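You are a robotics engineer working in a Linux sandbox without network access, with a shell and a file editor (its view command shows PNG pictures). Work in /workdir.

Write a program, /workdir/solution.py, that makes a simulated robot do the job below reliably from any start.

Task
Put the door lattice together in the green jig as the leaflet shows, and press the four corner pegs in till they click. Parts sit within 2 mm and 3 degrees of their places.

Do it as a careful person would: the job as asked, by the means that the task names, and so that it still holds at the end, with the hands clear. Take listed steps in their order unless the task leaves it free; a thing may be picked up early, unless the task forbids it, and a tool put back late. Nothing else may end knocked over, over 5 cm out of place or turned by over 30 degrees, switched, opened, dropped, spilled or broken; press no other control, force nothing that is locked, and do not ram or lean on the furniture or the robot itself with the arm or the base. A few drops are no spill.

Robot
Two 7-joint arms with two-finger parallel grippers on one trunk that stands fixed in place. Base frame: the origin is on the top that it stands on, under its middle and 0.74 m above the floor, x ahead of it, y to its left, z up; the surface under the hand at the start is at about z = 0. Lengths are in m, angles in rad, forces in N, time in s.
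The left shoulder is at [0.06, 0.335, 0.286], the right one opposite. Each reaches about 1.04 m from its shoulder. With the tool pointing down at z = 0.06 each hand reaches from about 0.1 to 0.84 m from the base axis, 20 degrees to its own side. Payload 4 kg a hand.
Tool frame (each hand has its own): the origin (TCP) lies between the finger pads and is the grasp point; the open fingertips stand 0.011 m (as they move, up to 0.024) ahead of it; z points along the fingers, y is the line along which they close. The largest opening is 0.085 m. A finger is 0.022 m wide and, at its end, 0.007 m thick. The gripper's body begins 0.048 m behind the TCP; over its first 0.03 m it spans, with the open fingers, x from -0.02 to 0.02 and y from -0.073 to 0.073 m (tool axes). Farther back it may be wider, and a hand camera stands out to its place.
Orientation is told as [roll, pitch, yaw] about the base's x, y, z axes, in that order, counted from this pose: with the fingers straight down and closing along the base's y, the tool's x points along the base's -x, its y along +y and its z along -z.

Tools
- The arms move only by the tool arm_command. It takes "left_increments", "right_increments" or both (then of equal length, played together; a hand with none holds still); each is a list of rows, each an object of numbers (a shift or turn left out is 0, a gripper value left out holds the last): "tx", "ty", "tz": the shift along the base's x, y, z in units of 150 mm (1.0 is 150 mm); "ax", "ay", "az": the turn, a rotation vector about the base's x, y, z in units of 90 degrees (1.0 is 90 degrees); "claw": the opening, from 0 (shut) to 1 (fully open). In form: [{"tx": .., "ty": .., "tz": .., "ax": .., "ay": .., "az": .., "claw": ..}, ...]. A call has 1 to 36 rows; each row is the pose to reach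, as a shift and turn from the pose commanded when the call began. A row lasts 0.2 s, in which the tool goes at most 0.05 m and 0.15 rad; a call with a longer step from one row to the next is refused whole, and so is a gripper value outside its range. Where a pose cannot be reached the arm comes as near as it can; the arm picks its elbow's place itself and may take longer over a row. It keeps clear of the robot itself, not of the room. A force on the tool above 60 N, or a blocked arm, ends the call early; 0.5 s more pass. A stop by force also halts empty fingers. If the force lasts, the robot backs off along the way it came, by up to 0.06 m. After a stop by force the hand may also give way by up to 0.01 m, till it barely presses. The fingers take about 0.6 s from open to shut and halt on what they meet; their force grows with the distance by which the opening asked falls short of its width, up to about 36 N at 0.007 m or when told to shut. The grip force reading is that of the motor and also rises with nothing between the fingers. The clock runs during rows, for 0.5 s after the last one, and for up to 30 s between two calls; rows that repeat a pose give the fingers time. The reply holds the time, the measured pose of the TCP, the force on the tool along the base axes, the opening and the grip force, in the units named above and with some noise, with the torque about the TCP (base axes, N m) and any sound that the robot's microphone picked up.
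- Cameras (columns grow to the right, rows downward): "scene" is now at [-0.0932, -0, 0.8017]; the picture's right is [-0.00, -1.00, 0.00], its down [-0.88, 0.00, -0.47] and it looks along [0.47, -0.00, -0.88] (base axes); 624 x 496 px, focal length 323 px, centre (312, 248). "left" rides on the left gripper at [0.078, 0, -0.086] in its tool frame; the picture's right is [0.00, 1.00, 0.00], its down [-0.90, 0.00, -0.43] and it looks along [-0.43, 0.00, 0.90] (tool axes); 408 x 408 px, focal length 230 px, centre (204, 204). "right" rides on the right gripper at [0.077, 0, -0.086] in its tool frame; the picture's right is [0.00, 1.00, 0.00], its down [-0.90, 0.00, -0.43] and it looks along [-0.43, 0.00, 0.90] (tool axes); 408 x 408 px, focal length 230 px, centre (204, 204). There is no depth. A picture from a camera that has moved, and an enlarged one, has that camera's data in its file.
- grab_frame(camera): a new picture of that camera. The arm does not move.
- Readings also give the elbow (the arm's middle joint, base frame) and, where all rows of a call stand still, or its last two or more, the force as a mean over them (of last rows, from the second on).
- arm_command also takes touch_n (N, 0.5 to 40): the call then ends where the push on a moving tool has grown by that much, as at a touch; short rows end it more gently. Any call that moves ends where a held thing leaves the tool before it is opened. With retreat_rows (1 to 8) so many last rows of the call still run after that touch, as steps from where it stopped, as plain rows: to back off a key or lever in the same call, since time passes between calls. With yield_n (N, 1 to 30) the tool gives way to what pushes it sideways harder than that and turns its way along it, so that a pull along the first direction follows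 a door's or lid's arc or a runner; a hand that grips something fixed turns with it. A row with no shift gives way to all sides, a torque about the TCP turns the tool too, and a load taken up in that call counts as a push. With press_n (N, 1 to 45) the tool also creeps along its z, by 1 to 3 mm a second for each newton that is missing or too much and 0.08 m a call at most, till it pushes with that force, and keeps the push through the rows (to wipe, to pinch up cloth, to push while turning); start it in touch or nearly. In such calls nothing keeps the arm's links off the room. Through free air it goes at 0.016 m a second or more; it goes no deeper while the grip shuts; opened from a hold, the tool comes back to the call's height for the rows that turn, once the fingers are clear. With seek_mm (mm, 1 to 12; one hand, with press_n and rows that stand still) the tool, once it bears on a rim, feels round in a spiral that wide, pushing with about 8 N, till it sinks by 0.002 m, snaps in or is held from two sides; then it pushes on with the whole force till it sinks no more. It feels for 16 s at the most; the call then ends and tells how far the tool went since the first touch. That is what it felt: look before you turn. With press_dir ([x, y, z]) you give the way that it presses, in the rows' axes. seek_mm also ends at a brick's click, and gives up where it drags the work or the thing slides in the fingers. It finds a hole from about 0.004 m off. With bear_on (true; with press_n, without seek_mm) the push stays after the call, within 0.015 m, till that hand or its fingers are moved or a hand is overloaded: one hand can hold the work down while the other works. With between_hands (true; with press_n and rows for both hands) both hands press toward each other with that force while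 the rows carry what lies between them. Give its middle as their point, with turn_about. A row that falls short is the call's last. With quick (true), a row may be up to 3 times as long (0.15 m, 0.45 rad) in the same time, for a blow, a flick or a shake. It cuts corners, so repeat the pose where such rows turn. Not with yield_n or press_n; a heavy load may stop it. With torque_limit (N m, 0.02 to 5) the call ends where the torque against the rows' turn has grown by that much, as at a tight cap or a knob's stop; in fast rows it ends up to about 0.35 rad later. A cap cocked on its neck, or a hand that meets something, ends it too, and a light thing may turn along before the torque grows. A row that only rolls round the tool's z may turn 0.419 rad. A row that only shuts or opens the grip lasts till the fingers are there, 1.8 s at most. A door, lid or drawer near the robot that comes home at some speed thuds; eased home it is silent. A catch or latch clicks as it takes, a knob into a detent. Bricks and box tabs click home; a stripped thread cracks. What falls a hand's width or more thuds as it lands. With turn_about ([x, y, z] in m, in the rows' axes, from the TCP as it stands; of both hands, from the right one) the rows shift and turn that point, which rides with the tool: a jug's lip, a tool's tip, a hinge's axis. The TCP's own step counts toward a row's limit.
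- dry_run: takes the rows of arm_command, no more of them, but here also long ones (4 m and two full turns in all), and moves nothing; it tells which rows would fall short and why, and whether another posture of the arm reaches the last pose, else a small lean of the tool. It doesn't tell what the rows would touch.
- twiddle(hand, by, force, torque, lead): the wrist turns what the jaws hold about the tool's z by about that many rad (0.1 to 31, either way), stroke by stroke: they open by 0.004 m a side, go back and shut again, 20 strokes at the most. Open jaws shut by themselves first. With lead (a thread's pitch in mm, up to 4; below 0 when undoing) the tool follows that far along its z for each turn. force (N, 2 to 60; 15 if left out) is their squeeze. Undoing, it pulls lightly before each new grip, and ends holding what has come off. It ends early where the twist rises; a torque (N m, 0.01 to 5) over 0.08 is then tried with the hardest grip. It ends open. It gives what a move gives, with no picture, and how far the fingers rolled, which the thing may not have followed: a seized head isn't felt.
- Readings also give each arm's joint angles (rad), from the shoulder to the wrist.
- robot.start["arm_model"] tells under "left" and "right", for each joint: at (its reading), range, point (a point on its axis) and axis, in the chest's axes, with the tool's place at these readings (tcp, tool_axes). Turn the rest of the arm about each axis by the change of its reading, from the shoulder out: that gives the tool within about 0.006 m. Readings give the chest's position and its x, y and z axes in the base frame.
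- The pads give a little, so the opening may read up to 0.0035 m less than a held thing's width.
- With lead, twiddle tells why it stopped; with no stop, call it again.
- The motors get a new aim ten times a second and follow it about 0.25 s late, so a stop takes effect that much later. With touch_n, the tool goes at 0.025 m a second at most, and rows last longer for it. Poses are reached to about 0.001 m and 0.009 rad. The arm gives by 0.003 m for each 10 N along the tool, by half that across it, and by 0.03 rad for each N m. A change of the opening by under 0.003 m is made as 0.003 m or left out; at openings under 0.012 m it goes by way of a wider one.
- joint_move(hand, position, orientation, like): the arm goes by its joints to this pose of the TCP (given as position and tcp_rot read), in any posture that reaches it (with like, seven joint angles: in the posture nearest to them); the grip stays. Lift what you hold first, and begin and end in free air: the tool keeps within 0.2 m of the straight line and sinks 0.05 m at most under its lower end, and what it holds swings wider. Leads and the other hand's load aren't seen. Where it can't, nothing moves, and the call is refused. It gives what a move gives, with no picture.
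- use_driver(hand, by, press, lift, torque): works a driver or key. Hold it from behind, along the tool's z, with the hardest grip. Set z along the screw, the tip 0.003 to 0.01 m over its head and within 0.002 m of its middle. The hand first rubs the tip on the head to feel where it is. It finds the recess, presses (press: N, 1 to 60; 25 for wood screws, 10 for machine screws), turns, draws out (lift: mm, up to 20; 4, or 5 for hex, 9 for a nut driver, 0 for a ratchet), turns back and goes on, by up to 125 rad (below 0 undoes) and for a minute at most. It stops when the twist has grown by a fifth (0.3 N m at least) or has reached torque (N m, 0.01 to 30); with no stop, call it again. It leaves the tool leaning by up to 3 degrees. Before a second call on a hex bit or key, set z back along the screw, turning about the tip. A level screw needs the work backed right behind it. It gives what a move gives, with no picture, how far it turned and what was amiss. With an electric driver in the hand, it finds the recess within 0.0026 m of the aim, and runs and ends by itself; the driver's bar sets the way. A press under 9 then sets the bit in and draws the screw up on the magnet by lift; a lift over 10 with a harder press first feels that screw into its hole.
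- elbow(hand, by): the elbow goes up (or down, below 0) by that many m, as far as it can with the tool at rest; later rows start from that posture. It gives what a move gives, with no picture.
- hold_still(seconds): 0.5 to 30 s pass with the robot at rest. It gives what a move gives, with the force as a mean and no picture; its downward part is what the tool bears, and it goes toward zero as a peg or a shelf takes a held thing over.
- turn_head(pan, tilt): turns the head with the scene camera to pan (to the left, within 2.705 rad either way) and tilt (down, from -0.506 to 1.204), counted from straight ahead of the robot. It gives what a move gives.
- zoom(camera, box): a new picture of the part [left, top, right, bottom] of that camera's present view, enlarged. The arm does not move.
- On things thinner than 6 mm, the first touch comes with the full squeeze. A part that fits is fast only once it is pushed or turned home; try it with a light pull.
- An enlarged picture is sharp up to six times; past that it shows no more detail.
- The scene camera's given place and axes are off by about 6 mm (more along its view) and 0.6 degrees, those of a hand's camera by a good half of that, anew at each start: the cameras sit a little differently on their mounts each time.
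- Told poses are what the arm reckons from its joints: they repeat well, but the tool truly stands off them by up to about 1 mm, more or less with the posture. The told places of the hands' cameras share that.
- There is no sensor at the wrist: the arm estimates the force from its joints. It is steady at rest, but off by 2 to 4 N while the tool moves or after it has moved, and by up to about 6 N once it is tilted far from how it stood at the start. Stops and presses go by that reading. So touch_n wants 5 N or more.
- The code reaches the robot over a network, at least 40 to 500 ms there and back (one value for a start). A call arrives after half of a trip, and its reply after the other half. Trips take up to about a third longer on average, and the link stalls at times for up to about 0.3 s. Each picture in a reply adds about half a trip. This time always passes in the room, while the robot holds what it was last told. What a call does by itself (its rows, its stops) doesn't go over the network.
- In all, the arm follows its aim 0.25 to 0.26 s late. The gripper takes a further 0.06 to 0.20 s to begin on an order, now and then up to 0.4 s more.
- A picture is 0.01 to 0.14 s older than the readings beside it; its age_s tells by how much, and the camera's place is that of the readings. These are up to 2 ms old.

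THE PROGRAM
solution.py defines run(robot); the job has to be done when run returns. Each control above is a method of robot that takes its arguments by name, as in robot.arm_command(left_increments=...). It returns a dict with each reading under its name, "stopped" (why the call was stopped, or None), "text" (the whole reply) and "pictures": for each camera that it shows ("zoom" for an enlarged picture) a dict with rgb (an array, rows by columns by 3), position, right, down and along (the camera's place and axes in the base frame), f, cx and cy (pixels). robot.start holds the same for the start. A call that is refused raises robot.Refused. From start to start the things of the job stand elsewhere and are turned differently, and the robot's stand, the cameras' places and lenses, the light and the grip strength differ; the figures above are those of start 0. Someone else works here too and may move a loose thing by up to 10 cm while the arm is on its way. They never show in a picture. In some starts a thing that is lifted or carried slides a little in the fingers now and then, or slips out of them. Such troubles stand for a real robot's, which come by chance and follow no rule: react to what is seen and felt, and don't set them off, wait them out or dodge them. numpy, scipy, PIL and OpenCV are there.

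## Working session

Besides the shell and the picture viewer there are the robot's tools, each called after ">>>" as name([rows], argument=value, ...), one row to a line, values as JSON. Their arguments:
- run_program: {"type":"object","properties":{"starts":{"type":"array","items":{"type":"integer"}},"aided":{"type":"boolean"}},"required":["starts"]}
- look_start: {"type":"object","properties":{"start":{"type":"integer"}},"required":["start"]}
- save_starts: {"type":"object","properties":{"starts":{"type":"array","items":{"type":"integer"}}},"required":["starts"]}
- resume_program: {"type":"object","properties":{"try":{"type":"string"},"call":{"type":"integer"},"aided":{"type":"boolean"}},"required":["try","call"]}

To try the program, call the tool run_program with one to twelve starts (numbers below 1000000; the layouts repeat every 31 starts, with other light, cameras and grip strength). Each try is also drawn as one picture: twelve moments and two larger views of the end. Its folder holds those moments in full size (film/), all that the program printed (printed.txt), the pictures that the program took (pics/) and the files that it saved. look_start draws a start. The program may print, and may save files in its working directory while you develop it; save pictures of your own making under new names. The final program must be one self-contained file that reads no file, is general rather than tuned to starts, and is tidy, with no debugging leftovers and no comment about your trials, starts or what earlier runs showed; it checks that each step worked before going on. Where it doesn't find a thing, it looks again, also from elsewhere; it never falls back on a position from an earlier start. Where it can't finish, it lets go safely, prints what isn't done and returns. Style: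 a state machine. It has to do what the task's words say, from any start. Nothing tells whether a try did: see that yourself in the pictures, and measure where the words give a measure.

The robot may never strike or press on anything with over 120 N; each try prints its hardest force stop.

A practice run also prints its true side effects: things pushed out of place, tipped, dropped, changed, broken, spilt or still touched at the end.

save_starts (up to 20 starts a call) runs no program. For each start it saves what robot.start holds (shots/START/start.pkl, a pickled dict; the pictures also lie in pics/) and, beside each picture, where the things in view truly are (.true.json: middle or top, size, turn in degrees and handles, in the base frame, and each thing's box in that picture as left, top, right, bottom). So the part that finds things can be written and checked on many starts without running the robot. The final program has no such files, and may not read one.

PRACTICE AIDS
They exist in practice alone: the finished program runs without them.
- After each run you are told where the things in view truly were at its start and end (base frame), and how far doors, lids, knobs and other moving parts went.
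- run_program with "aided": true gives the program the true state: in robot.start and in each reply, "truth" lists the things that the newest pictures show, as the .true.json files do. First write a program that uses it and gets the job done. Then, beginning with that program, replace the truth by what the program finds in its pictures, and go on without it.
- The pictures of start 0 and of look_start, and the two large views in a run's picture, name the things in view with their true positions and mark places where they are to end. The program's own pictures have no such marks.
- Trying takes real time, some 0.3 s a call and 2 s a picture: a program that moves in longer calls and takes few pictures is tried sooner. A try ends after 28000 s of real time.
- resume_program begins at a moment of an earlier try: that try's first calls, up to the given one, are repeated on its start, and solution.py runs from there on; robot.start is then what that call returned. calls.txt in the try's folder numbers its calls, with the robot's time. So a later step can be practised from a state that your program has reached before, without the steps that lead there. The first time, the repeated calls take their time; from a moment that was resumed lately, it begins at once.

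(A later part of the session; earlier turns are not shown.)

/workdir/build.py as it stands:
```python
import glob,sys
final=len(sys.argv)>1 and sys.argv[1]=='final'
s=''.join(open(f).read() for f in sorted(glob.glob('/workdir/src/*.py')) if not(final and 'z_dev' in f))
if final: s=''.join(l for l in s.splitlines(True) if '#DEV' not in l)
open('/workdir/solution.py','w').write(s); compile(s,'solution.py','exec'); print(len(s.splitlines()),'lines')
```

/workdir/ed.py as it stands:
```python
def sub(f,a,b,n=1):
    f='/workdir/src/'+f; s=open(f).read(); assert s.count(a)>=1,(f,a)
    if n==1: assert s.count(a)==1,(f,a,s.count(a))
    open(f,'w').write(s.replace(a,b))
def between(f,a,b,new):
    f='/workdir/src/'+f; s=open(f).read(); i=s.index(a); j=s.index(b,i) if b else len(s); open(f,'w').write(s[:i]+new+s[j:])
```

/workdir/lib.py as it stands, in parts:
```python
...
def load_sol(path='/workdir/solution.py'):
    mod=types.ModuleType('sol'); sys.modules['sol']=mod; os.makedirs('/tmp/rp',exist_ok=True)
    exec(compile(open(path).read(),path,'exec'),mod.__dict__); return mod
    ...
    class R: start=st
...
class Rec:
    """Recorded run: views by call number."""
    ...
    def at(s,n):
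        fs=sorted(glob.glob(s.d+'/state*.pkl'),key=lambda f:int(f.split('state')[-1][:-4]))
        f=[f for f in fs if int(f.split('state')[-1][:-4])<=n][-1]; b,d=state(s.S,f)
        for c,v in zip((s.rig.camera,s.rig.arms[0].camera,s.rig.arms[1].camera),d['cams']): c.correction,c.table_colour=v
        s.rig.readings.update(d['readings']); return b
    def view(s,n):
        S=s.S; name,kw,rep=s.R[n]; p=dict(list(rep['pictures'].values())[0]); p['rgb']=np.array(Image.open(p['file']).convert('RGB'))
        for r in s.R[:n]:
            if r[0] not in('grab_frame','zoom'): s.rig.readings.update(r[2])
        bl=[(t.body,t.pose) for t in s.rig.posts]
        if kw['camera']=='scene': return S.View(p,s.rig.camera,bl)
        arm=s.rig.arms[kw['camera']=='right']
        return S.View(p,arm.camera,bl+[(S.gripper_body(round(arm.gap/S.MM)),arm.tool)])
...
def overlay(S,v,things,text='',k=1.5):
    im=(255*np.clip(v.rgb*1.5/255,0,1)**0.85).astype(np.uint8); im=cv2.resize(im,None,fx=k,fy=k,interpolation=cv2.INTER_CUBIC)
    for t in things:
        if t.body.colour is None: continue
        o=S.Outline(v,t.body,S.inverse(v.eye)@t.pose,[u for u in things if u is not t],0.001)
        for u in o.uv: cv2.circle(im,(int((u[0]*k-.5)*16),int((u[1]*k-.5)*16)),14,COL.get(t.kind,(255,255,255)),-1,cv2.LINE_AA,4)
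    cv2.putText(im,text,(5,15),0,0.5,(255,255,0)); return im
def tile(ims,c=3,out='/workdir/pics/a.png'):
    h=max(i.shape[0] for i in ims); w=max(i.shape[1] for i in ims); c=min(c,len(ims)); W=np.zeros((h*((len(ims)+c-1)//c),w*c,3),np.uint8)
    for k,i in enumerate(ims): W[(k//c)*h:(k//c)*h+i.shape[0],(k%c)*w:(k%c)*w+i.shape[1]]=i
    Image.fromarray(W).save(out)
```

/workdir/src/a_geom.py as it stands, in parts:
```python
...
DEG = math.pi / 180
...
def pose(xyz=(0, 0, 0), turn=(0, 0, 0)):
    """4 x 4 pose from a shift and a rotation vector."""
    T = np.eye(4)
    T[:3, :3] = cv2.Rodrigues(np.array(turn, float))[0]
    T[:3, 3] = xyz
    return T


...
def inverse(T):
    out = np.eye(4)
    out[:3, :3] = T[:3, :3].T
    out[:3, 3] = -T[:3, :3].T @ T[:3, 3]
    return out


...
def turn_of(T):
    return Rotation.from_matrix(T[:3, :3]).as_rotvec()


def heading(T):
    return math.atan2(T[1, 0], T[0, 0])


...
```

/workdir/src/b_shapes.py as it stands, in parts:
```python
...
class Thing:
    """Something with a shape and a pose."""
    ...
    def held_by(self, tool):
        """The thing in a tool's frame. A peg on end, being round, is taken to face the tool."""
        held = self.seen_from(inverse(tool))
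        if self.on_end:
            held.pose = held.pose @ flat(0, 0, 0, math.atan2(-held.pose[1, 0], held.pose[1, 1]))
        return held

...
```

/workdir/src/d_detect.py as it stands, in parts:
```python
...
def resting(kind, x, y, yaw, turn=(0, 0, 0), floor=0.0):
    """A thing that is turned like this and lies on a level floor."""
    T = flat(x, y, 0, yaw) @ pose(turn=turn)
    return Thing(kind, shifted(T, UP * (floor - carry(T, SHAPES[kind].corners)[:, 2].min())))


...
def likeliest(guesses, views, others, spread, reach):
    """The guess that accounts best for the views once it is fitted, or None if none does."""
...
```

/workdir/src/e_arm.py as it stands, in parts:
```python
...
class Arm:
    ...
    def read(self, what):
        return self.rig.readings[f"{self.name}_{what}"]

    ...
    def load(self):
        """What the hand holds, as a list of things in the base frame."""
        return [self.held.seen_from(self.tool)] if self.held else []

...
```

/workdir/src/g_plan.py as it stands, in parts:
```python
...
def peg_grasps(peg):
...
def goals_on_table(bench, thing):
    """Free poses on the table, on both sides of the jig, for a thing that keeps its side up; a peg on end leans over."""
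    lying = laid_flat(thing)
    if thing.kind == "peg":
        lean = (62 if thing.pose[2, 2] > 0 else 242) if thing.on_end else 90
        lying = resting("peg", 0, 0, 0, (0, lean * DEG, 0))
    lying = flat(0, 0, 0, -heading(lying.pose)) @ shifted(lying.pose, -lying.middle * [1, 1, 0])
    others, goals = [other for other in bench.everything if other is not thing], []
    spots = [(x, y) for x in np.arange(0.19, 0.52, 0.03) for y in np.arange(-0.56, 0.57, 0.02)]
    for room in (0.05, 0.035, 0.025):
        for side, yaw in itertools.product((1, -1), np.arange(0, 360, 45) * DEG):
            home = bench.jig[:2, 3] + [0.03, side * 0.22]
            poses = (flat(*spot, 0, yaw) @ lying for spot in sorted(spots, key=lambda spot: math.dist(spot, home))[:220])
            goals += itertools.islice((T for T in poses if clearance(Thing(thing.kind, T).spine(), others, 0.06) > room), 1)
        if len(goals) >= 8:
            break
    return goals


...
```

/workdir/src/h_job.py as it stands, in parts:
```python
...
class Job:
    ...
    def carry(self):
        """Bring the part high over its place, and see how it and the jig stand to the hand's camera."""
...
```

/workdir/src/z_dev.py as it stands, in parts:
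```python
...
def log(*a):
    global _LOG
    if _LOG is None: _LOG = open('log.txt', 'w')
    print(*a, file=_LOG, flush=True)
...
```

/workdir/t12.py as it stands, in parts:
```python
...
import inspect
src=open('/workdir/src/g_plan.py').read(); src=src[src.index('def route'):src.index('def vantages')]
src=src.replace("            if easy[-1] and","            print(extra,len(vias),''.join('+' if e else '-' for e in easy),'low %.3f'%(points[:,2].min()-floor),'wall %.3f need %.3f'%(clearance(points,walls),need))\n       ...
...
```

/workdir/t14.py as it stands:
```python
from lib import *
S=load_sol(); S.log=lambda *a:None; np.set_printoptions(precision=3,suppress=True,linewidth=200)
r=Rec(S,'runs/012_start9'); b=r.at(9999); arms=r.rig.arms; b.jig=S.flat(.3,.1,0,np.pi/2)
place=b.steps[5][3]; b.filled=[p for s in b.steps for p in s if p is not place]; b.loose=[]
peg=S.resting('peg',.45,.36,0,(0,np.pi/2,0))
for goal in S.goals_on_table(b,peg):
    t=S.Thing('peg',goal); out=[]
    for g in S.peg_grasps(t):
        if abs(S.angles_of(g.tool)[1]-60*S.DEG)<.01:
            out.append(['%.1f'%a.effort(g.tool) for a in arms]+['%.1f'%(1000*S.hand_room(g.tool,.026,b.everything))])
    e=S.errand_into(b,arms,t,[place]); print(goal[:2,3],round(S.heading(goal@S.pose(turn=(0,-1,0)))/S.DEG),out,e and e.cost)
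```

```bash
cd /workdir && cat > e1.py <<'E'
from ed import *
sub('g_plan.py','''    for room in (0.05, 0.035, 0.025):
        for side, yaw in itertools.product((1, -1), np.arange(0, 360, 45) * DEG):
            home = bench.jig[:2, 3] + [0.03, side * 0.22]
            poses''','''    homes = [bench.jig[:2, 3] + [0.03, side * 0.22] for side in (1, -1)]
    if thing.kind == "peg":
        homes += [(0.3, 0.3), (0.3, -0.3)]
    for room in (0.05, 0.035, 0.025):
        for home, yaw in itertools.product(homes, np.arange(0, 360, 45) * DEG):
            poses''')
E
python3 e1.py && python3 build.py && python3 t14.py; time python3 t13.py 1
```

```text
2145 lines
[0.34 0.32] 0 [['inf', 'inf', '-42.6'], ['inf', 'inf', '-18.5']] None
[0.34 0.32] 45 [['inf', 'inf', '-3.4'], ['inf', 'inf', '9.1']] None
[0.34 0.34] 90 [['inf', 'inf', '2.3'], ['inf', 'inf', '9.1']] None
[0.34 0.32] 135 [['inf', '0.0', '-0.3'], ['inf', 'inf', '9.1']] None
[0.34 0.32] 180 [['inf', 'inf', '-9.3'], ['inf', 'inf', '-45.3']] None
[0.34 0.32] -135 [['inf', 'inf', '9.1'], ['inf', 'inf', '-0.3']] None
[0.34 0.32] -90 [['inf', 'inf', '9.1'], ['inf', 'inf', '-0.3']] None
[0.34 0.32] -45 [['inf', 'inf', '9.1'], ['inf', '0.0', '-3.4']] None
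[ 0.34 -0.12] 0 [['inf', 'inf', '5.3'], ['inf', 'inf', '5.3']] None
[ 0.34 -0.12] 45 [['inf', 'inf', '-39.0'], ['0.6', 'inf', '-3.4']] None
[ 0.34 -0.12] 90 [['inf', 'inf', '9.1'], ['inf', 'inf', '-0.3']] None
[ 0.34 -0.12] 135 [['inf', 'inf', '9.1'], ['inf', 'inf', '-0.3']] None
[ 0.34 -0.12] 180 [['inf', 'inf', '5.3'], ['inf', 'inf', '5.3']] None
[ 0.34 -0.12] -135 [['0.6', 'inf', '-0.3'], ['inf', 'inf', '-47.2']] None
[ 0.34 -0.14] -90 [['inf', 'inf', '2.3'], ['inf', 'inf', '9.1']] None
[ 0.34 -0.12] -45 [['inf', 'inf', '-3.4'], ['inf', 'inf', '9.1']] None
[0.31 0.32] 0 [['inf', 'inf', '-42.1'], ['inf', 'inf', '5.3']] None
[0.31 0.32] 45 [['inf', 'inf', '-0.3'], ['inf', 'inf', '9.1']] None
[0.31 0.34] 90 [['inf', 'inf', '2.3'], ['inf', 'inf', '9.1']] None
[0.31 0.32] 135 [['inf', '0.0', '-2.7'], ['inf', 'inf', '9.1']] None
[0.31 0.32] 180 [['inf', 'inf', '5.3'], ['inf', 'inf', '-46.7']] None
[0.31 0.32] -135 [['inf', 'inf', '9.1'], ['inf', 'inf', '-0.3']] None
[0.31 0.32] -90 [['inf', 'inf', '9.1'], ['inf', 'inf', '-0.3']] None
[0.31 0.32] -45 [['inf', 'inf', '9.1'], ['inf', '0.0', '-0.3']] 3.3602548709815703
[ 0.31 -0.3 ] 0 [['inf', 'inf', '-41.9'], ['inf', 'inf', '9.1']] None
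[ 0.31 -0.3 ] 45 [['inf', 'inf', '9.1'], ['0.1', 'inf', '9.1']] 0.40742269631403416
[ 0.31 -0.3 ] 90 [['inf', 'inf', '9.1'], ['inf', 'inf', '9.1']] None
[ 0.31 -0.3 ] 135 [['inf', 'inf', '9.1'], ['inf', 'inf', '9.1']] None
[ 0.31 -0.3 ] 180 [['inf', 'inf', '9.1'], ['inf', 'inf', '-46.5']] None
[ 0.31 -0.3 ] -135 [['0.1', 'inf', '9.1'], ['inf', 'inf', '9.1']] None
[ 0.31 -0.3 ] -90 [['inf', 'inf', '9.1'], ['inf', 'inf', '9.1']] None
[ 0.31 -0.3 ] -45 [['inf', 'inf', '9.1'], ['inf', 'inf', '9.1']] None
Counter({('carry', False): 35, ('lay_down', False): 23, ('carry', True): 2})
real	3m6.855s
user	3m4.837s
sys	0m0.078s
```

```bash
cd /workdir && grep -n -E "TROUBLE|seek|insert" runs/012_start9/log.txt | head -40; echo; grep -n -E "TROUBLE|seek|insert" runs/012_start12/log.txt | head; grep -c . runs/012_start*/log.txt; grep -l seek runs/01[0-2]*/log.txt
```

```text
159:TROUBLE a short frame stile slipped out of the fingers
315:TROUBLE a short lattice bar slipped out of the fingers
421:TROUBLE a short lattice bar slipped out of the fingers
633:STATE insert t 818 tries 1
636:   insert 5.578924398390334 [0.24 0.51 2.42] [1.1, -2.4, 3.7]
640:TROUBLE the right hand did not get to its pose (no way leads there)
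674:STATE insert t 878 tries 3
677:   insert 5.064927307855391 [0.08 0.21 2.94] [1.0, -2.3, 4.7]
714:STATE insert t 934 tries 1
717:   insert 7.501963363661872 [-0.09  0.47  0.5 ] [2.3, -1.5, 3.8]

147:TROUBLE a long lattice bar does not go into its place
546:STATE insert t 613 tries 1
550:   insert 3.2953555608339973 [ 0.35 -0.46  4.7 ] [-0.5, -0.5, 4.9]
589:STATE insert t 672 tries 1
593:   insert 0.3294415435029091 [-0.2  -0.36  7.67] [-1.6, -1.0, 0.9]
595:   seek 9.729441543502908 stopped in row 3 (right hand): it sank and bears again, or is held from two sides; the commanded pose is now the measured one
601:TROUBLE a peg is not home in its hole
660:STATE insert t 792 tries 3
664:   insert 0.2556542998466971 [ 0.02 -0.22  7.74] [2.5, -0.6, 1.1]
666:   seek 10.655654299846697 stopped in row 3 (left hand): it sank and bears again, or is held from two sides; the commanded pose is now the measured one
runs/012_start0/log.txt:802
runs/012_start1/log.txt:679
runs/012_start10/log.txt:657
runs/012_start11/log.txt:653
runs/012_start12/log.txt:1070
runs/012_start13/log.txt:679
runs/012_start14/log.txt:737
runs/012_start2/log.txt:660
runs/012_start4/log.txt:768
runs/012_start6/log.txt:664
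runs/012_start8/log.txt:771
runs/012_start9/log.txt:997
runs/010_start2/log.txt
runs/012_start12/log.txt
runs/012_start2/log.txt
```

```bash
cd /workdir && sed -n 535,680p runs/012_start12/log.txt | cut -c1-210
```

```text
   travel right [503.21  81.47  57.69] [138.58 -20.     0.  ] 8 miss 0.8 None
   pic 337 zoom
   pre [ 2.31  1.99  0.   -0.    0.   30.08] [0.08 0.05 0.   0.   0.   4.29] 1.00 98
   down 0.10724787089898269 0.529150421971445 [-1.1, -2.2, 2.1]
   grip 14.0 26.9 [-1.0, -2.2, 2.3]
STATE carry t 601 tries 1
   travel right [280.61 160.73  95.54] [-19.57  69.72  -0.06] 52 miss 0.7 None
   pic 343 zoom
   free [  1.93   0.01  -0.5   -2.15 -13.44 -11.99] [0.48 0.09 0.68 9.66 8.29 8.02] 0.93 55
   held [  1.37   0.1    0.29  -2.06 -20.7   -5.36] [0.42 0.09 0.59 9.62 8.17 7.31] 0.93 56
   jig [-0.86  1.24  0.09  0.05  0.06 -0.83] [0.99 0.85 0.69 2.   2.   7.79] 1.00 10
STATE insert t 613 tries 1
   pic 346 zoom
   jig [0. 0. 0. 0. 0. 0.] [1.   1.   0.35 1.   1.   5.  ] 0.00 0
   call 350 arm_command | stopped in row 5 (right hand): the force on the tool changed by as much as was asked; the commanded pose now lies on the row's line, as far along as the tool got | ["right joints allow
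   insert 3.2953555608339973 [ 0.35 -0.46  4.7 ] [-0.5, -0.5, 4.9]
   call 351 arm_command | stopped in row 5 (right hand): the force on the tool changed by as much as was asked; the commanded pose now lies on the row's line, as far along as the tool got | ["right joints allow
   deeper 3.5953555608339918 [ 0.45 -0.46  4.4 ] [-0.9, -0.8, 5.4]
   deeper 5.095355560833993 [0.15 0.14 2.9 ] [-4.7, -3.0, 16.3]
STATE press_peg t 628 tries 1
   travel right [260.28 169.11 110.31] [-20.28   0.     0.  ] 13 miss 0.4 None
   pic 356 zoom
   jig [-1.46 -0.9   0.16  0.4   0.12 -2.73] [0.31 0.15 0.55 1.85 1.96 1.75] 0.93 126
   measure peg [118.  88.  30.] [0.16 0.34 7.14 0.12 0.17 7.14] [ 0.12  0.26  0.65 24.64 14.84  0.  ] 1.00 62
   travel right [259.14 168.45  85.47] [-20.51   0.     0.  ] 2 miss 1.0 None
   call 358 arm_command | stopped in row 10 (right hand): the force on the tool changed by as much as was asked; the commanded pose now lies on the row's line, as far along as the tool got | ["right joints allo
   press 14 4.6250862067421235 [1.06 0.55 4.63] [0.9, -1.2, 0.9] 0
   call 359 arm_command | stopped in row 8 (right hand): the force on the tool changed by as much as was asked; the commanded pose now lies on the row's line, as far along as the tool got | ["right joints allow
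   press 28 1.92508620674213 [1.06 0.55 1.93] [-0.5, -0.3, 0.2] 1
   pic 361 zoom
   jig [-0.16  0.09  0.23  0.51  0.26  0.63] [0.3  0.14 0.55 1.85 1.97 1.66] 0.96 112
   measure peg [118.  88.  30.] [ 0.03  0.13  0.35  0.02 -0.06  0.35] [ 0.12  0.28  0.71 25.07 14.96  0.  ] 1.00 60
STATE choose t 638 tries 0
   saved 361
   errand right pegS(423,-122,7 q0.68) carry [118. -88.  30.] cost 0.60 open 26 [ 87.2 -25.   -0. ] [-4.98  0.   25.12]
STATE approach t 638 tries 0
   travel right [ 414.73 -108.1   179.14] [87.2 10.   0. ] 43 miss 0.6 None
   pic 364 grab_frame
   seen pegS(500,-97,7 q0.65) pegS(422,-120,7 q0.96) pegS(477,-10,7 q0.90)
STATE choose t 650 tries 1
   saved 364
   errand right pegS(422,-120,7 q0.96) carry [118. -88.  30.] cost 0.58 open 26 [ 93.95 -20.     0.  ] [-5.17  0.   23.8 ]
STATE take t 650 tries 1
   travel right [ 422.62 -132.48   57.69] [ 93.95 -20.     0.  ] 8 miss 0.4 None
   pic 366 zoom
   pre [ 1.68  1.6  -0.   -0.    0.   15.07] [0.11 0.05 0.   0.   0.   8.9 ] 0.89 91
   down 0.3072508586631183 0.7049636072346768 [-0.1, -2.2, 0.2]
   grip 13.6 26.5 [-0.1, -2.2, 0.2]
STATE carry t 659 tries 1
   travel right [445.78 151.28  96.1 ] [-60.4   70.12  -0.25] 56 miss 0.8 None
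   pic 372 zoom
   free [   0.43    0.25   -1.35   -0.2  -136.58   -2.78] [ 0.39  0.07  0.57  9.78 34.    7.15] 0.98 52
   held [  0.17   0.27  -0.44  -0.13 -29.13  -0.97] [ 0.37  0.07  0.52  9.72 35.07  6.99] 0.90 50
   jig [-0.    0.14  0.01  0.   -0.01  0.3 ] [2.   0.38 0.69 2.   2.   8.57] 1.00 15
STATE insert t 672 tries 1
   pic 374 zoom
   jig [-0.    0.51  0.03  0.02  0.04 -1.75] [1.   0.23 0.34 1.   1.   3.76] 1.00 20
   call 378 arm_command | stopped in row 4 (right hand): the force on the tool changed by as much as was asked; the commanded pose now lies on the row's line, as far along as the tool got | ["right joints allow
   insert 0.3294415435029091 [-0.2  -0.36  7.67] [-1.6, -1.0, 0.9]
   call 379 arm_command | stopped in row 3 (right hand): it sank and bears again, or is held from two sides; the commanded pose is now the measured one | ["right joints allow a turn about the tool's z of: [5.58
   seek 9.729441543502908 stopped in row 3 (right hand): it sank and bears again, or is held from two sides; the commanded pose is now the measured one
STATE press_peg t 689 tries 1
   travel right [435.08 169.66 110.75] [-59.42   0.     0.  ] 13 miss 0.5 None
   pic 383 zoom
   jig [ 0.82 -0.68  0.03 -0.02  0.18 -1.45] [0.2  0.15 0.41 1.84 1.94 1.44] 0.99 139
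   measure peg [118. -88.  30.] [0. 0. 6. 0. 0. 6.] [ 0.4  0.4  6.  30.  30.   0. ] 0.00 58
TROUBLE a peg is not home in its hole
STATE recover t 692 tries 2
STATE comb t 692 tries 2
   travel right [ 100.  -655.   260.9] [180.   0.   0.] 45 miss 0.6 None
   travel left [576.81 145.36 197.62] [150. -10.   0.] 30 miss 0.6 None
   pic 388 grab_frame
   travel left [365.08 352.87 239.78] [150.  25.   0.] 11 miss 0.5 None
   pic 390 grab_frame
   travel left [336.09 239.46 158.78] [90. 25. -0.] 11 miss 0.9 None
   pic 392 grab_frame
   travel left [365.47  58.88 158.78] [180.  25.   0.] 30 miss 0.8 None
   pic 394 grab_frame
   rod red 360 176
   likeliest darkU(443,50,21 q0.81) 0.22 darkD(443,50,22 q0.69) 0.27 darkU(443,50,23 q0.61) 0.29
   rod red 154 103
   likeliest darkU(395,44,21 q0.86) 0.32 darkD(395,40,22 q0.89) 0.33 darkD(396,49,23 q0.60) 0.41
   rod red 42 42
   rod pale 31 30
   lump 25 [393.79 224.62  11.04]
   likeliest pegS(389,224,8 q0.87) 0.35 pegS(392,218,6 q0.67) 0.53 pegS(395,218,6 q0.69) 0.54 pegS(400,222,8 q0.67) 0.54
   astray [436.07 168.86  41.35] 4 darkU(443,50,21 q0.81) darkU(395,44,21 q0.86) pegS(389,224,7 q0.87)
STATE choose t 725 tries 2
   saved 394
STATE open_up t 725 tries 2
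STATE choose t 725 tries 2
   saved 394
   errand left darkU(395,44,21 q0.86) lay_down None cost 0.45 open 24 [90.3  -0.29 -2.84] [ 6.    0.   20.64]
STATE take t 725 tries 2
   travel left [392.29  49.71  72.02] [90.3  -0.29 -2.84] 21 miss 1.2 None
   pic 396 zoom
   pre [-1.22 -0.23  0.    0.   -0.    4.49] [0.4  0.14 0.   0.   0.   2.39] 0.93 71
   down 0.4412523454078235 0.8445593950428557 [0.2, -1.8, -0.3]
   grip 12.0 26.6 [0.9, -0.7, -0.2]
STATE lay_down t 763 tries 2
   travel left [ 313.99 -255.47   60.2 ] [45.03  0.01  0.03] 16 miss 0.8 None
   call 402 arm_command | stopped in row 8 (left hand): the force on the tool changed by as much as was asked; the commanded pose now lies on the row's line, as far along as the tool got | ["left joints allow a
   laid 3.996358227368699 [0.1, -0.5, 0.3]
STATE choose t 773 tries 2
   saved 404
   errand left pegS(503,-98,7 q1.00) carry [-118.  -88.   30.] cost 0.79 open 26 [ 44.27 -20.     0.  ] [-5.17  0.   23.8 ]
STATE approach t 773 tries 2
   travel left [507.47 -71.55 148.12] [44.27 10.   -0.  ] 11 miss 0.8 None
   pic 406 grab_frame
   seen pegS(503,-98,7 q0.82) pegS(482,-4,7 q0.88)
STATE choose t 778 tries 3
   saved 406
   errand left pegS(503,-98,7 q0.82) carry [-118.  -88.   30.] cost 0.79 open 26 [ 45.29 -20.     0.  ] [-5.17  0.   23.8 ]
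STATE take t 778 tries 3
   travel left [ 493.42 -107.34   57.69] [ 45.29 -20.     0.  ] 7 miss 0.7 None
   pic 408 zoom
   pre [-0.99  0.4   0.   -0.    0.    4.1 ] [0.08 0.04 0.   0.   0.   4.53] 0.99 95
   down 0.40724834836996376 0.8533791070407207 [0.0, -1.4, -0.3]
   grip 14.0 26.6 [0.3, -1.6, 0.0]
STATE carry t 787 tries 3
   travel left [446.58 -48.74  96.99] [60.28 70.    0.25] 21 miss 0.8 None
   pic 413 zoom
   free [  1.99  -0.11  -0.64  -2.14  -8.62 -13.08] [0.4  0.06 0.57 9.62 9.33 6.72] 1.00 56
   held [  1.58  -0.09  -0.06  -3.27 -14.11  -9.03] [0.36 0.06 0.52 9.51 9.09 6.31] 0.98 56
   jig [-0.   -1.25  0.07 -0.04 -0.02 -0.83] [2.   0.4  0.69 2.   2.   8.19] 1.00 16
STATE insert t 792 tries 3
   pic 416 zoom
   jig [ 0.   -0.12  0.01 -0.01  0.08  3.45] [1.   0.23 0.34 1.   1.   2.63] 1.00 23
   call 421 arm_command | stopped in row 4 (left hand): the force on the tool changed by as much as was asked; the commanded pose now lies on the row's line, as far along as the tool got | ["left joints allow a
   insert 0.2556542998466971 [ 0.02 -0.22  7.74] [2.5, -0.6, 1.1]
   call 422 arm_command | stopped in row 3 (left hand): it sank and bears again, or is held from two sides; the commanded pose is now the measured one | ["left joints allow a turn about the tool's z of: [1.92, 
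   seek 10.655654299846697 stopped in row 3 (left hand): it sank and bears again, or is held from two sides; the commanded pose is now the measured one
STATE press_peg t 813 tries 3
   travel left [436.56 -68.28 110.86] [63.03  0.    0.  ] 13 miss 0.7 None
   pic 426 zoom
   jig [ 2.31 -0.28 -0.01  0.36  0.14  3.7 ] [0.21 0.16 0.39 1.85 1.93 1.54] 0.94 139
   measure peg [-118.  -88.   30.] [-0.13  0.24  5.86 -0.32 -0.52  5.84] [ 0.26  0.17  0.65 18.28 23.14  0.  ] 0.98 60
   travel left [439.31 -68.23  85.85] [62.8  0.   0. ] 2 miss 0.5 None
   call 428 arm_command | stopped in row 9 (left hand): the force on the tool changed by as much as was asked; the commanded pose now lies on the row's line, as far along as the tool got | ["left joints allow a
   press 14 5.054546929561019 [ 0.19 -0.17  5.05] [-1.9, -0.1, 1.3] 1
   call 429 arm_command | stopped in row 8 (left hand): the force on the tool changed by as much as was asked; the commanded pose now lies on the row's line, as far along as the tool got | ["left joints allow a
   press 28 3.2545469295610086 [ 0.69 -0.77  3.25] [1.6, -2.0, 0.5] 1
   call 430 arm_command | stopped in row 11 (left hand): the force on the tool changed by as much as was asked; the commanded pose now lies on the row's line, as far along as the tool got | ["left joints allow 
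   press 40 -1.1454530704389927 [ 0.59  0.43 -1.15] [-1.1, 0.6, 2.0] 2
   pic 432 zoom
   jig [ 0.15  0.02 -0.14  0.57  0.12 -0.94] [0.2  0.14 0.35 1.85 1.92 1.54] 0.99 143
```

```bash
cd /workdir && cat > t16.py <<'E'
from lib import *
S=load_sol(); S.log=lambda *a:None; np.set_printoptions(precision=2,suppress=True,linewidth=200)
r=Rec(S,'runs/012_start12'); ims=[]
for n in (343,346,372,374,413,416):
    r.at(n); v=r.view(n); ims.append(overlay(S,v,[],str(n),k=1.0))
    print(v.size)
tile(ims,3)
E
python3 t16.py
```

```text
[408 408]
[408 408]
[408 408]
[408 408]
[408 408]
[408 408]
```

View /workdir/pics/a.png

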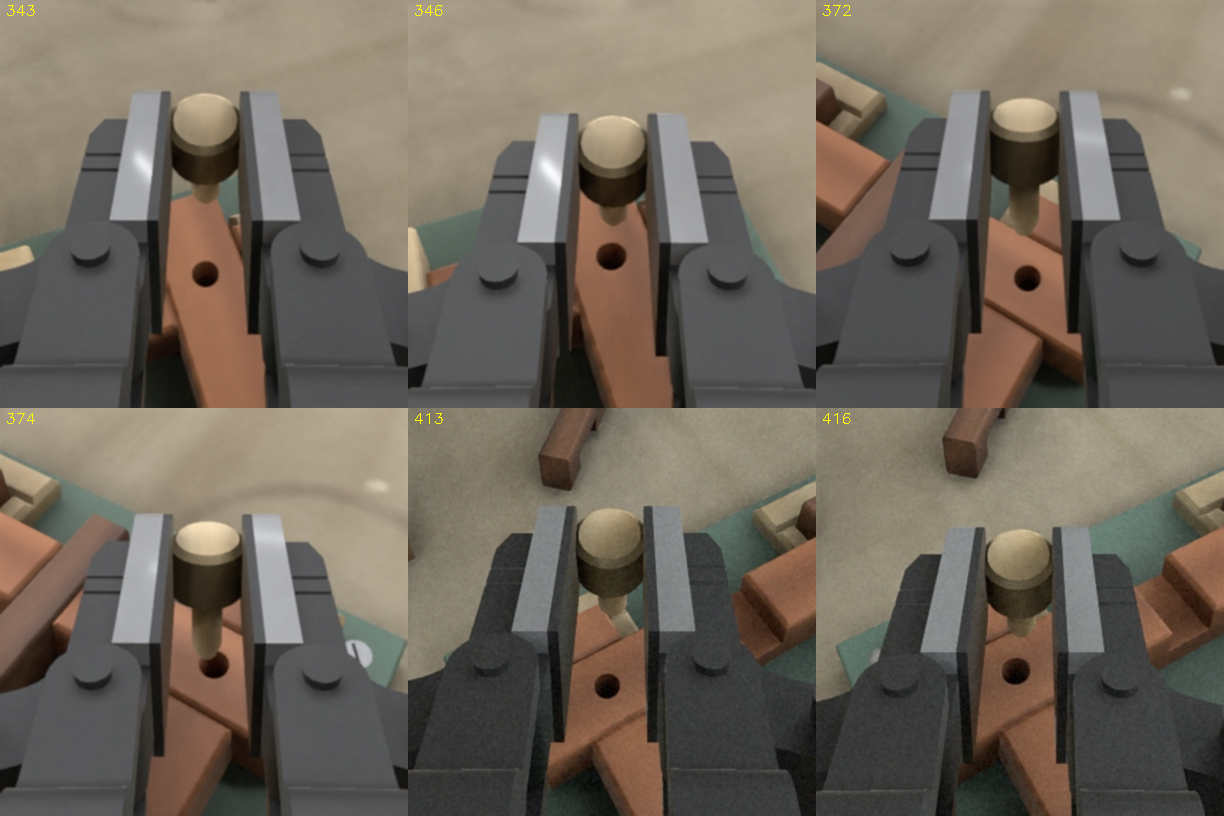

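```bash
cd /workdir && cat > t16.py <<'E'
from lib import *
import re
S=load_sol(); S.log=lambda *a:None; np.set_printoptions(precision=1,suppress=True,linewidth=200)
MM=.001
peg=S.resting('peg',0,0,0,(0,np.pi/2,0)); H=[peg.held_by(g.tool) for g in S.peg_grasps(peg)]
def cases(d):
    L=open(d+'/log.txt').read().split('\n'); st=None; out=[]
    for i,l in enumerate(L):
        if l.startswith('STATE'): st=l.split()[1]
        if l.startswith('   errand'): e=l
        if l.startswith('   pic') and st in('carry','insert') and 'peg' in e:
            off=np.array(re.findall(r'\[([^\]]*)\]',e)[-1].split(),float)
            h=min(H,key=lambda h:np.abs(h.middle*1000-off).max())
            nxt=next((m for m in L[i:i+25] if m.startswith('   insert')),'')
            out.append((int(l.split()[1]),st,h,nxt[9:15]))
    return out
if __name__=='__main__':
  for d in sys.argv[1:]:
    r=Rec(S,d)
    for n,st,h,nxt in cases(d):
        b=r.at(n); v=r.view(n); arm=r.rig.arms[r.R[n][1]['camera']=='right']; arm.held=h
        p=arm.load[0]; head=S.pose((0,0,S.PEG_HEAD/2*MM))
        G=[S.Thing('peg',p.pose@head@S.pose(turn=(0,t,0))@S.inverse(head)) for t in (0,.25,-.25,.5,-.5)]
        best=S.likeliest(G,[v],b.built,[1.5*MM,MM,2*MM,.01,.1,0],5*MM)
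        if best is None: print(d,n,st,'NONE'); continue
        D=S.inverse(p.pose)@best.pose
        tip=S.carry(D,(0,0,-.016))-(0,0,-.016)
        print(d[-7:],n,st,'tilt %.2f'%S.turn_of(D)[1],'tip',tip*1000,'q%.2f'%best.quality,nxt)
E
python3 t16.py runs/012_start12 runs/012_start2 runs/012_start0 runs/012_start14
```

```text
start12 343 carry tilt 0.01 tip [ 0.6 -0.3  1.9] q0.93  3.295
start12 346 insert tilt -0.10 tip [ 2.4 -0.3  2.5] q0.77  3.295
start12 372 carry tilt 0.21 tip [-4.3  0.2  1.3] q0.88  0.329
start12 374 insert tilt 0.25 tip [-5.   0.4  2.2] q0.80  0.329
start12 413 carry tilt 0.01 tip [0.6 0.2 1.3] q1.00  0.255
start12 416 insert tilt 0.01 tip [0.4 0.  1.5] q0.93  0.255
start12 462 carry tilt 0.01 tip [0.6 0.  1.5] q0.98  6.184
start12 464 insert tilt 0.00 tip [0.5 0.3 1.8] q0.87  6.184
start12 622 carry tilt -0.00 tip [0.5 0.2 1.9] q0.98  7.207
start12 625 insert tilt -0.00 tip [ 1.  -0.   1.5] q0.84  7.207
_start2 291 carry tilt 0.02 tip [-0.1 -1.4 -0.3] q0.91  -0.91
_start2 295 insert tilt 0.02 tip [ 0.2 -1.1 -0.8] q0.81  -0.91
_start2 320 carry tilt -0.15 tip [ 2.4 -1.3  2.2] q0.85  -1.46
_start2 325 insert tilt -0.13 tip [ 3.3 -1.   0.7] q0.63  -1.46
_start2 350 carry tilt 0.01 tip [-0.9 -0.1  0.4] q0.93  6.754
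_start2 354 insert tilt 0.01 tip [-0.4 -0.7  0.3] q0.86  6.754
_start2 390 carry tilt 0.01 tip [ 0.6 -0.2  2.2] q0.96  4.461
_start2 393 insert tilt 0.00 tip [ 0.5 -0.2  2.3] q0.73  4.461
_start0 315 carry tilt 0.01 tip [-2.7 -0.3 -0.3] q1.00  6.774
_start0 318 insert tilt 0.03 tip [-1.6  0.1 -1.4] q0.78  6.774
_start0 353 carry tilt -0.00 tip [-1.1 -0.8  0.5] q0.93  5.300
_start0 355 insert tilt 0.01 tip [-0.9 -0.8 -0.3] q0.82  5.300
_start0 394 carry tilt 0.00 tip [ 0.3 -0.   2.7] q1.00  4.571
_start0 398 insert tilt -0.14 tip [2.5 0.1 4. ] q0.76  4.571
_start0 465 carry tilt -0.00 tip [-1.5 -0.3  2.8] q0.98  5.875
_start0 468 insert tilt 0.02 tip [ 0.2 -0.4  0.4] q0.89  5.875
start14 354 carry tilt 0.02 tip [ 0.4 -0.8 -0.3] q0.98  5.595
start14 358 insert tilt 0.02 tip [ 0.7 -0.3 -0.3] q0.89  5.595
start14 383 carry tilt 0.01 tip [ 0.9 -0.5 -0.1] q1.00  6.227
start14 385 insert tilt 0.01 tip [ 1.3 -0.6  0.5] q0.89  6.227
start14 412 carry tilt 0.00 tip [0.8 0.4 1.6] q0.98  6.744
start14 415 insert tilt 0.00 tip [0.8 0.5 1.7] q1.00  6.744
start14 452 carry tilt -0.00 tip [ 1.1 -0.2  2.6] q0.93  5.502
start14 456 insert tilt 0.01 tip [1.  0.2 2.4] q0.80  5.502
```

```bash
cd /workdir && cat > t17.py <<'E'
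from lib import *
S=load_sol(); np.set_printoptions(precision=1,suppress=True,linewidth=200)
for d in sys.argv[1:]:
    fs=sorted(glob.glob(d+'/state*.pkl'),key=lambda f:int(f.split('state')[-1][:-4]))
    J=np.array([[*pickle.load(open(f,'rb'))['jig'][:3,3]*1000,(S.heading(pickle.load(open(f,'rb'))['jig'])-np.pi/2)*1000] for f in fs])
    print(d,J[0],'min',J.min(0)-J[0],'max',J.max(0)-J[0])
E
python3 t17.py runs/012_start*; cat t6.py
```

```text
runs/012_start0 [351.3  49.5   0.5  -3. ] min [-2.6 -0.6 -0.6 -1.5] max [0.9 0.9 0.8 7.5]
runs/012_start1 [350.2  -1.1   0.1  -5.7] min [-1.7 -0.5 -0.4 -1.8] max [0.5 1.5 1.2 7.8]
runs/012_start10 [349.7  50.7   0.2  -2.3] min [-1.6 -1.  -0.2 -1.5] max [0.8 1.1 0.7 5.6]
runs/012_start11 [299.4  50.7   0.4   1.6] min [-1.  -1.9 -0.6 -5.1] max [0.9 0.2 1.1 2. ]
runs/012_start12 [348.3  51.    0.3   4.9] min [-1.  -2.4 -0.5 -4.2] max [3.3 0.6 0.9 1.7]
runs/012_start13 [348.4  50.3  -0.3  -0.7] min [-1.2 -1.  -0.1 -1.9] max [1.9 0.9 1.4 4.9]
runs/012_start14 [349.3  50.9   0.1   0.4] min [-0.4 -1.5 -0.5 -1.8] max [1.2 0.2 1.3 4.5]
runs/012_start2 [349.   50.8  -0.1   0.7] min [-0.3 -1.5 -0.1 -2.7] max [2.2 1.1 1.4 6.9]
runs/012_start4 [349.8  50.7   0.4   0. ] min [-1.  -1.5 -0.5 -8.4] max [1.5 0.9 0.2 3.8]
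runs/012_start6 [350.1  49.7   0.6  -0.1] min [-1.2 -0.5 -0.7 -5.9] max [0.4 0.8 0.3 1.8]
runs/012_start8 [349.2  49.8   0.4  -1.3] min [-0.9 -0.5 -0.3 -3.6] max [ 1.   0.8  0.5 10.2]
runs/012_start9 [299.4 101.1   0.6   3.1] min [-1.  -1.7 -0.6 -0.8] max [1.4 0.2 0.3 3.3]
from lib import *
import time
S=load_sol(); S.log=lambda *a: print(*a) if 'likeliest' in a[0] else None
for d in sys.argv[1:]:
    r=Rec(S,d)
    for spot,calls,was in r.combs():
        if not was[1:].strip(): continue
        b=r.at(calls[0]); views=[r.view(n) for n in calls]; t=time.time()
        b.loose=[x for x in b.loose]; b.track(views); b.loose=[x for x in b.loose]
        f=S.find_astray(views,spot,b.everything); print(d[5:],calls[0],'WAS',was,'NOW',*map(S.desc,f),'%.0fs'%(time.time()-t),flush=True)
```

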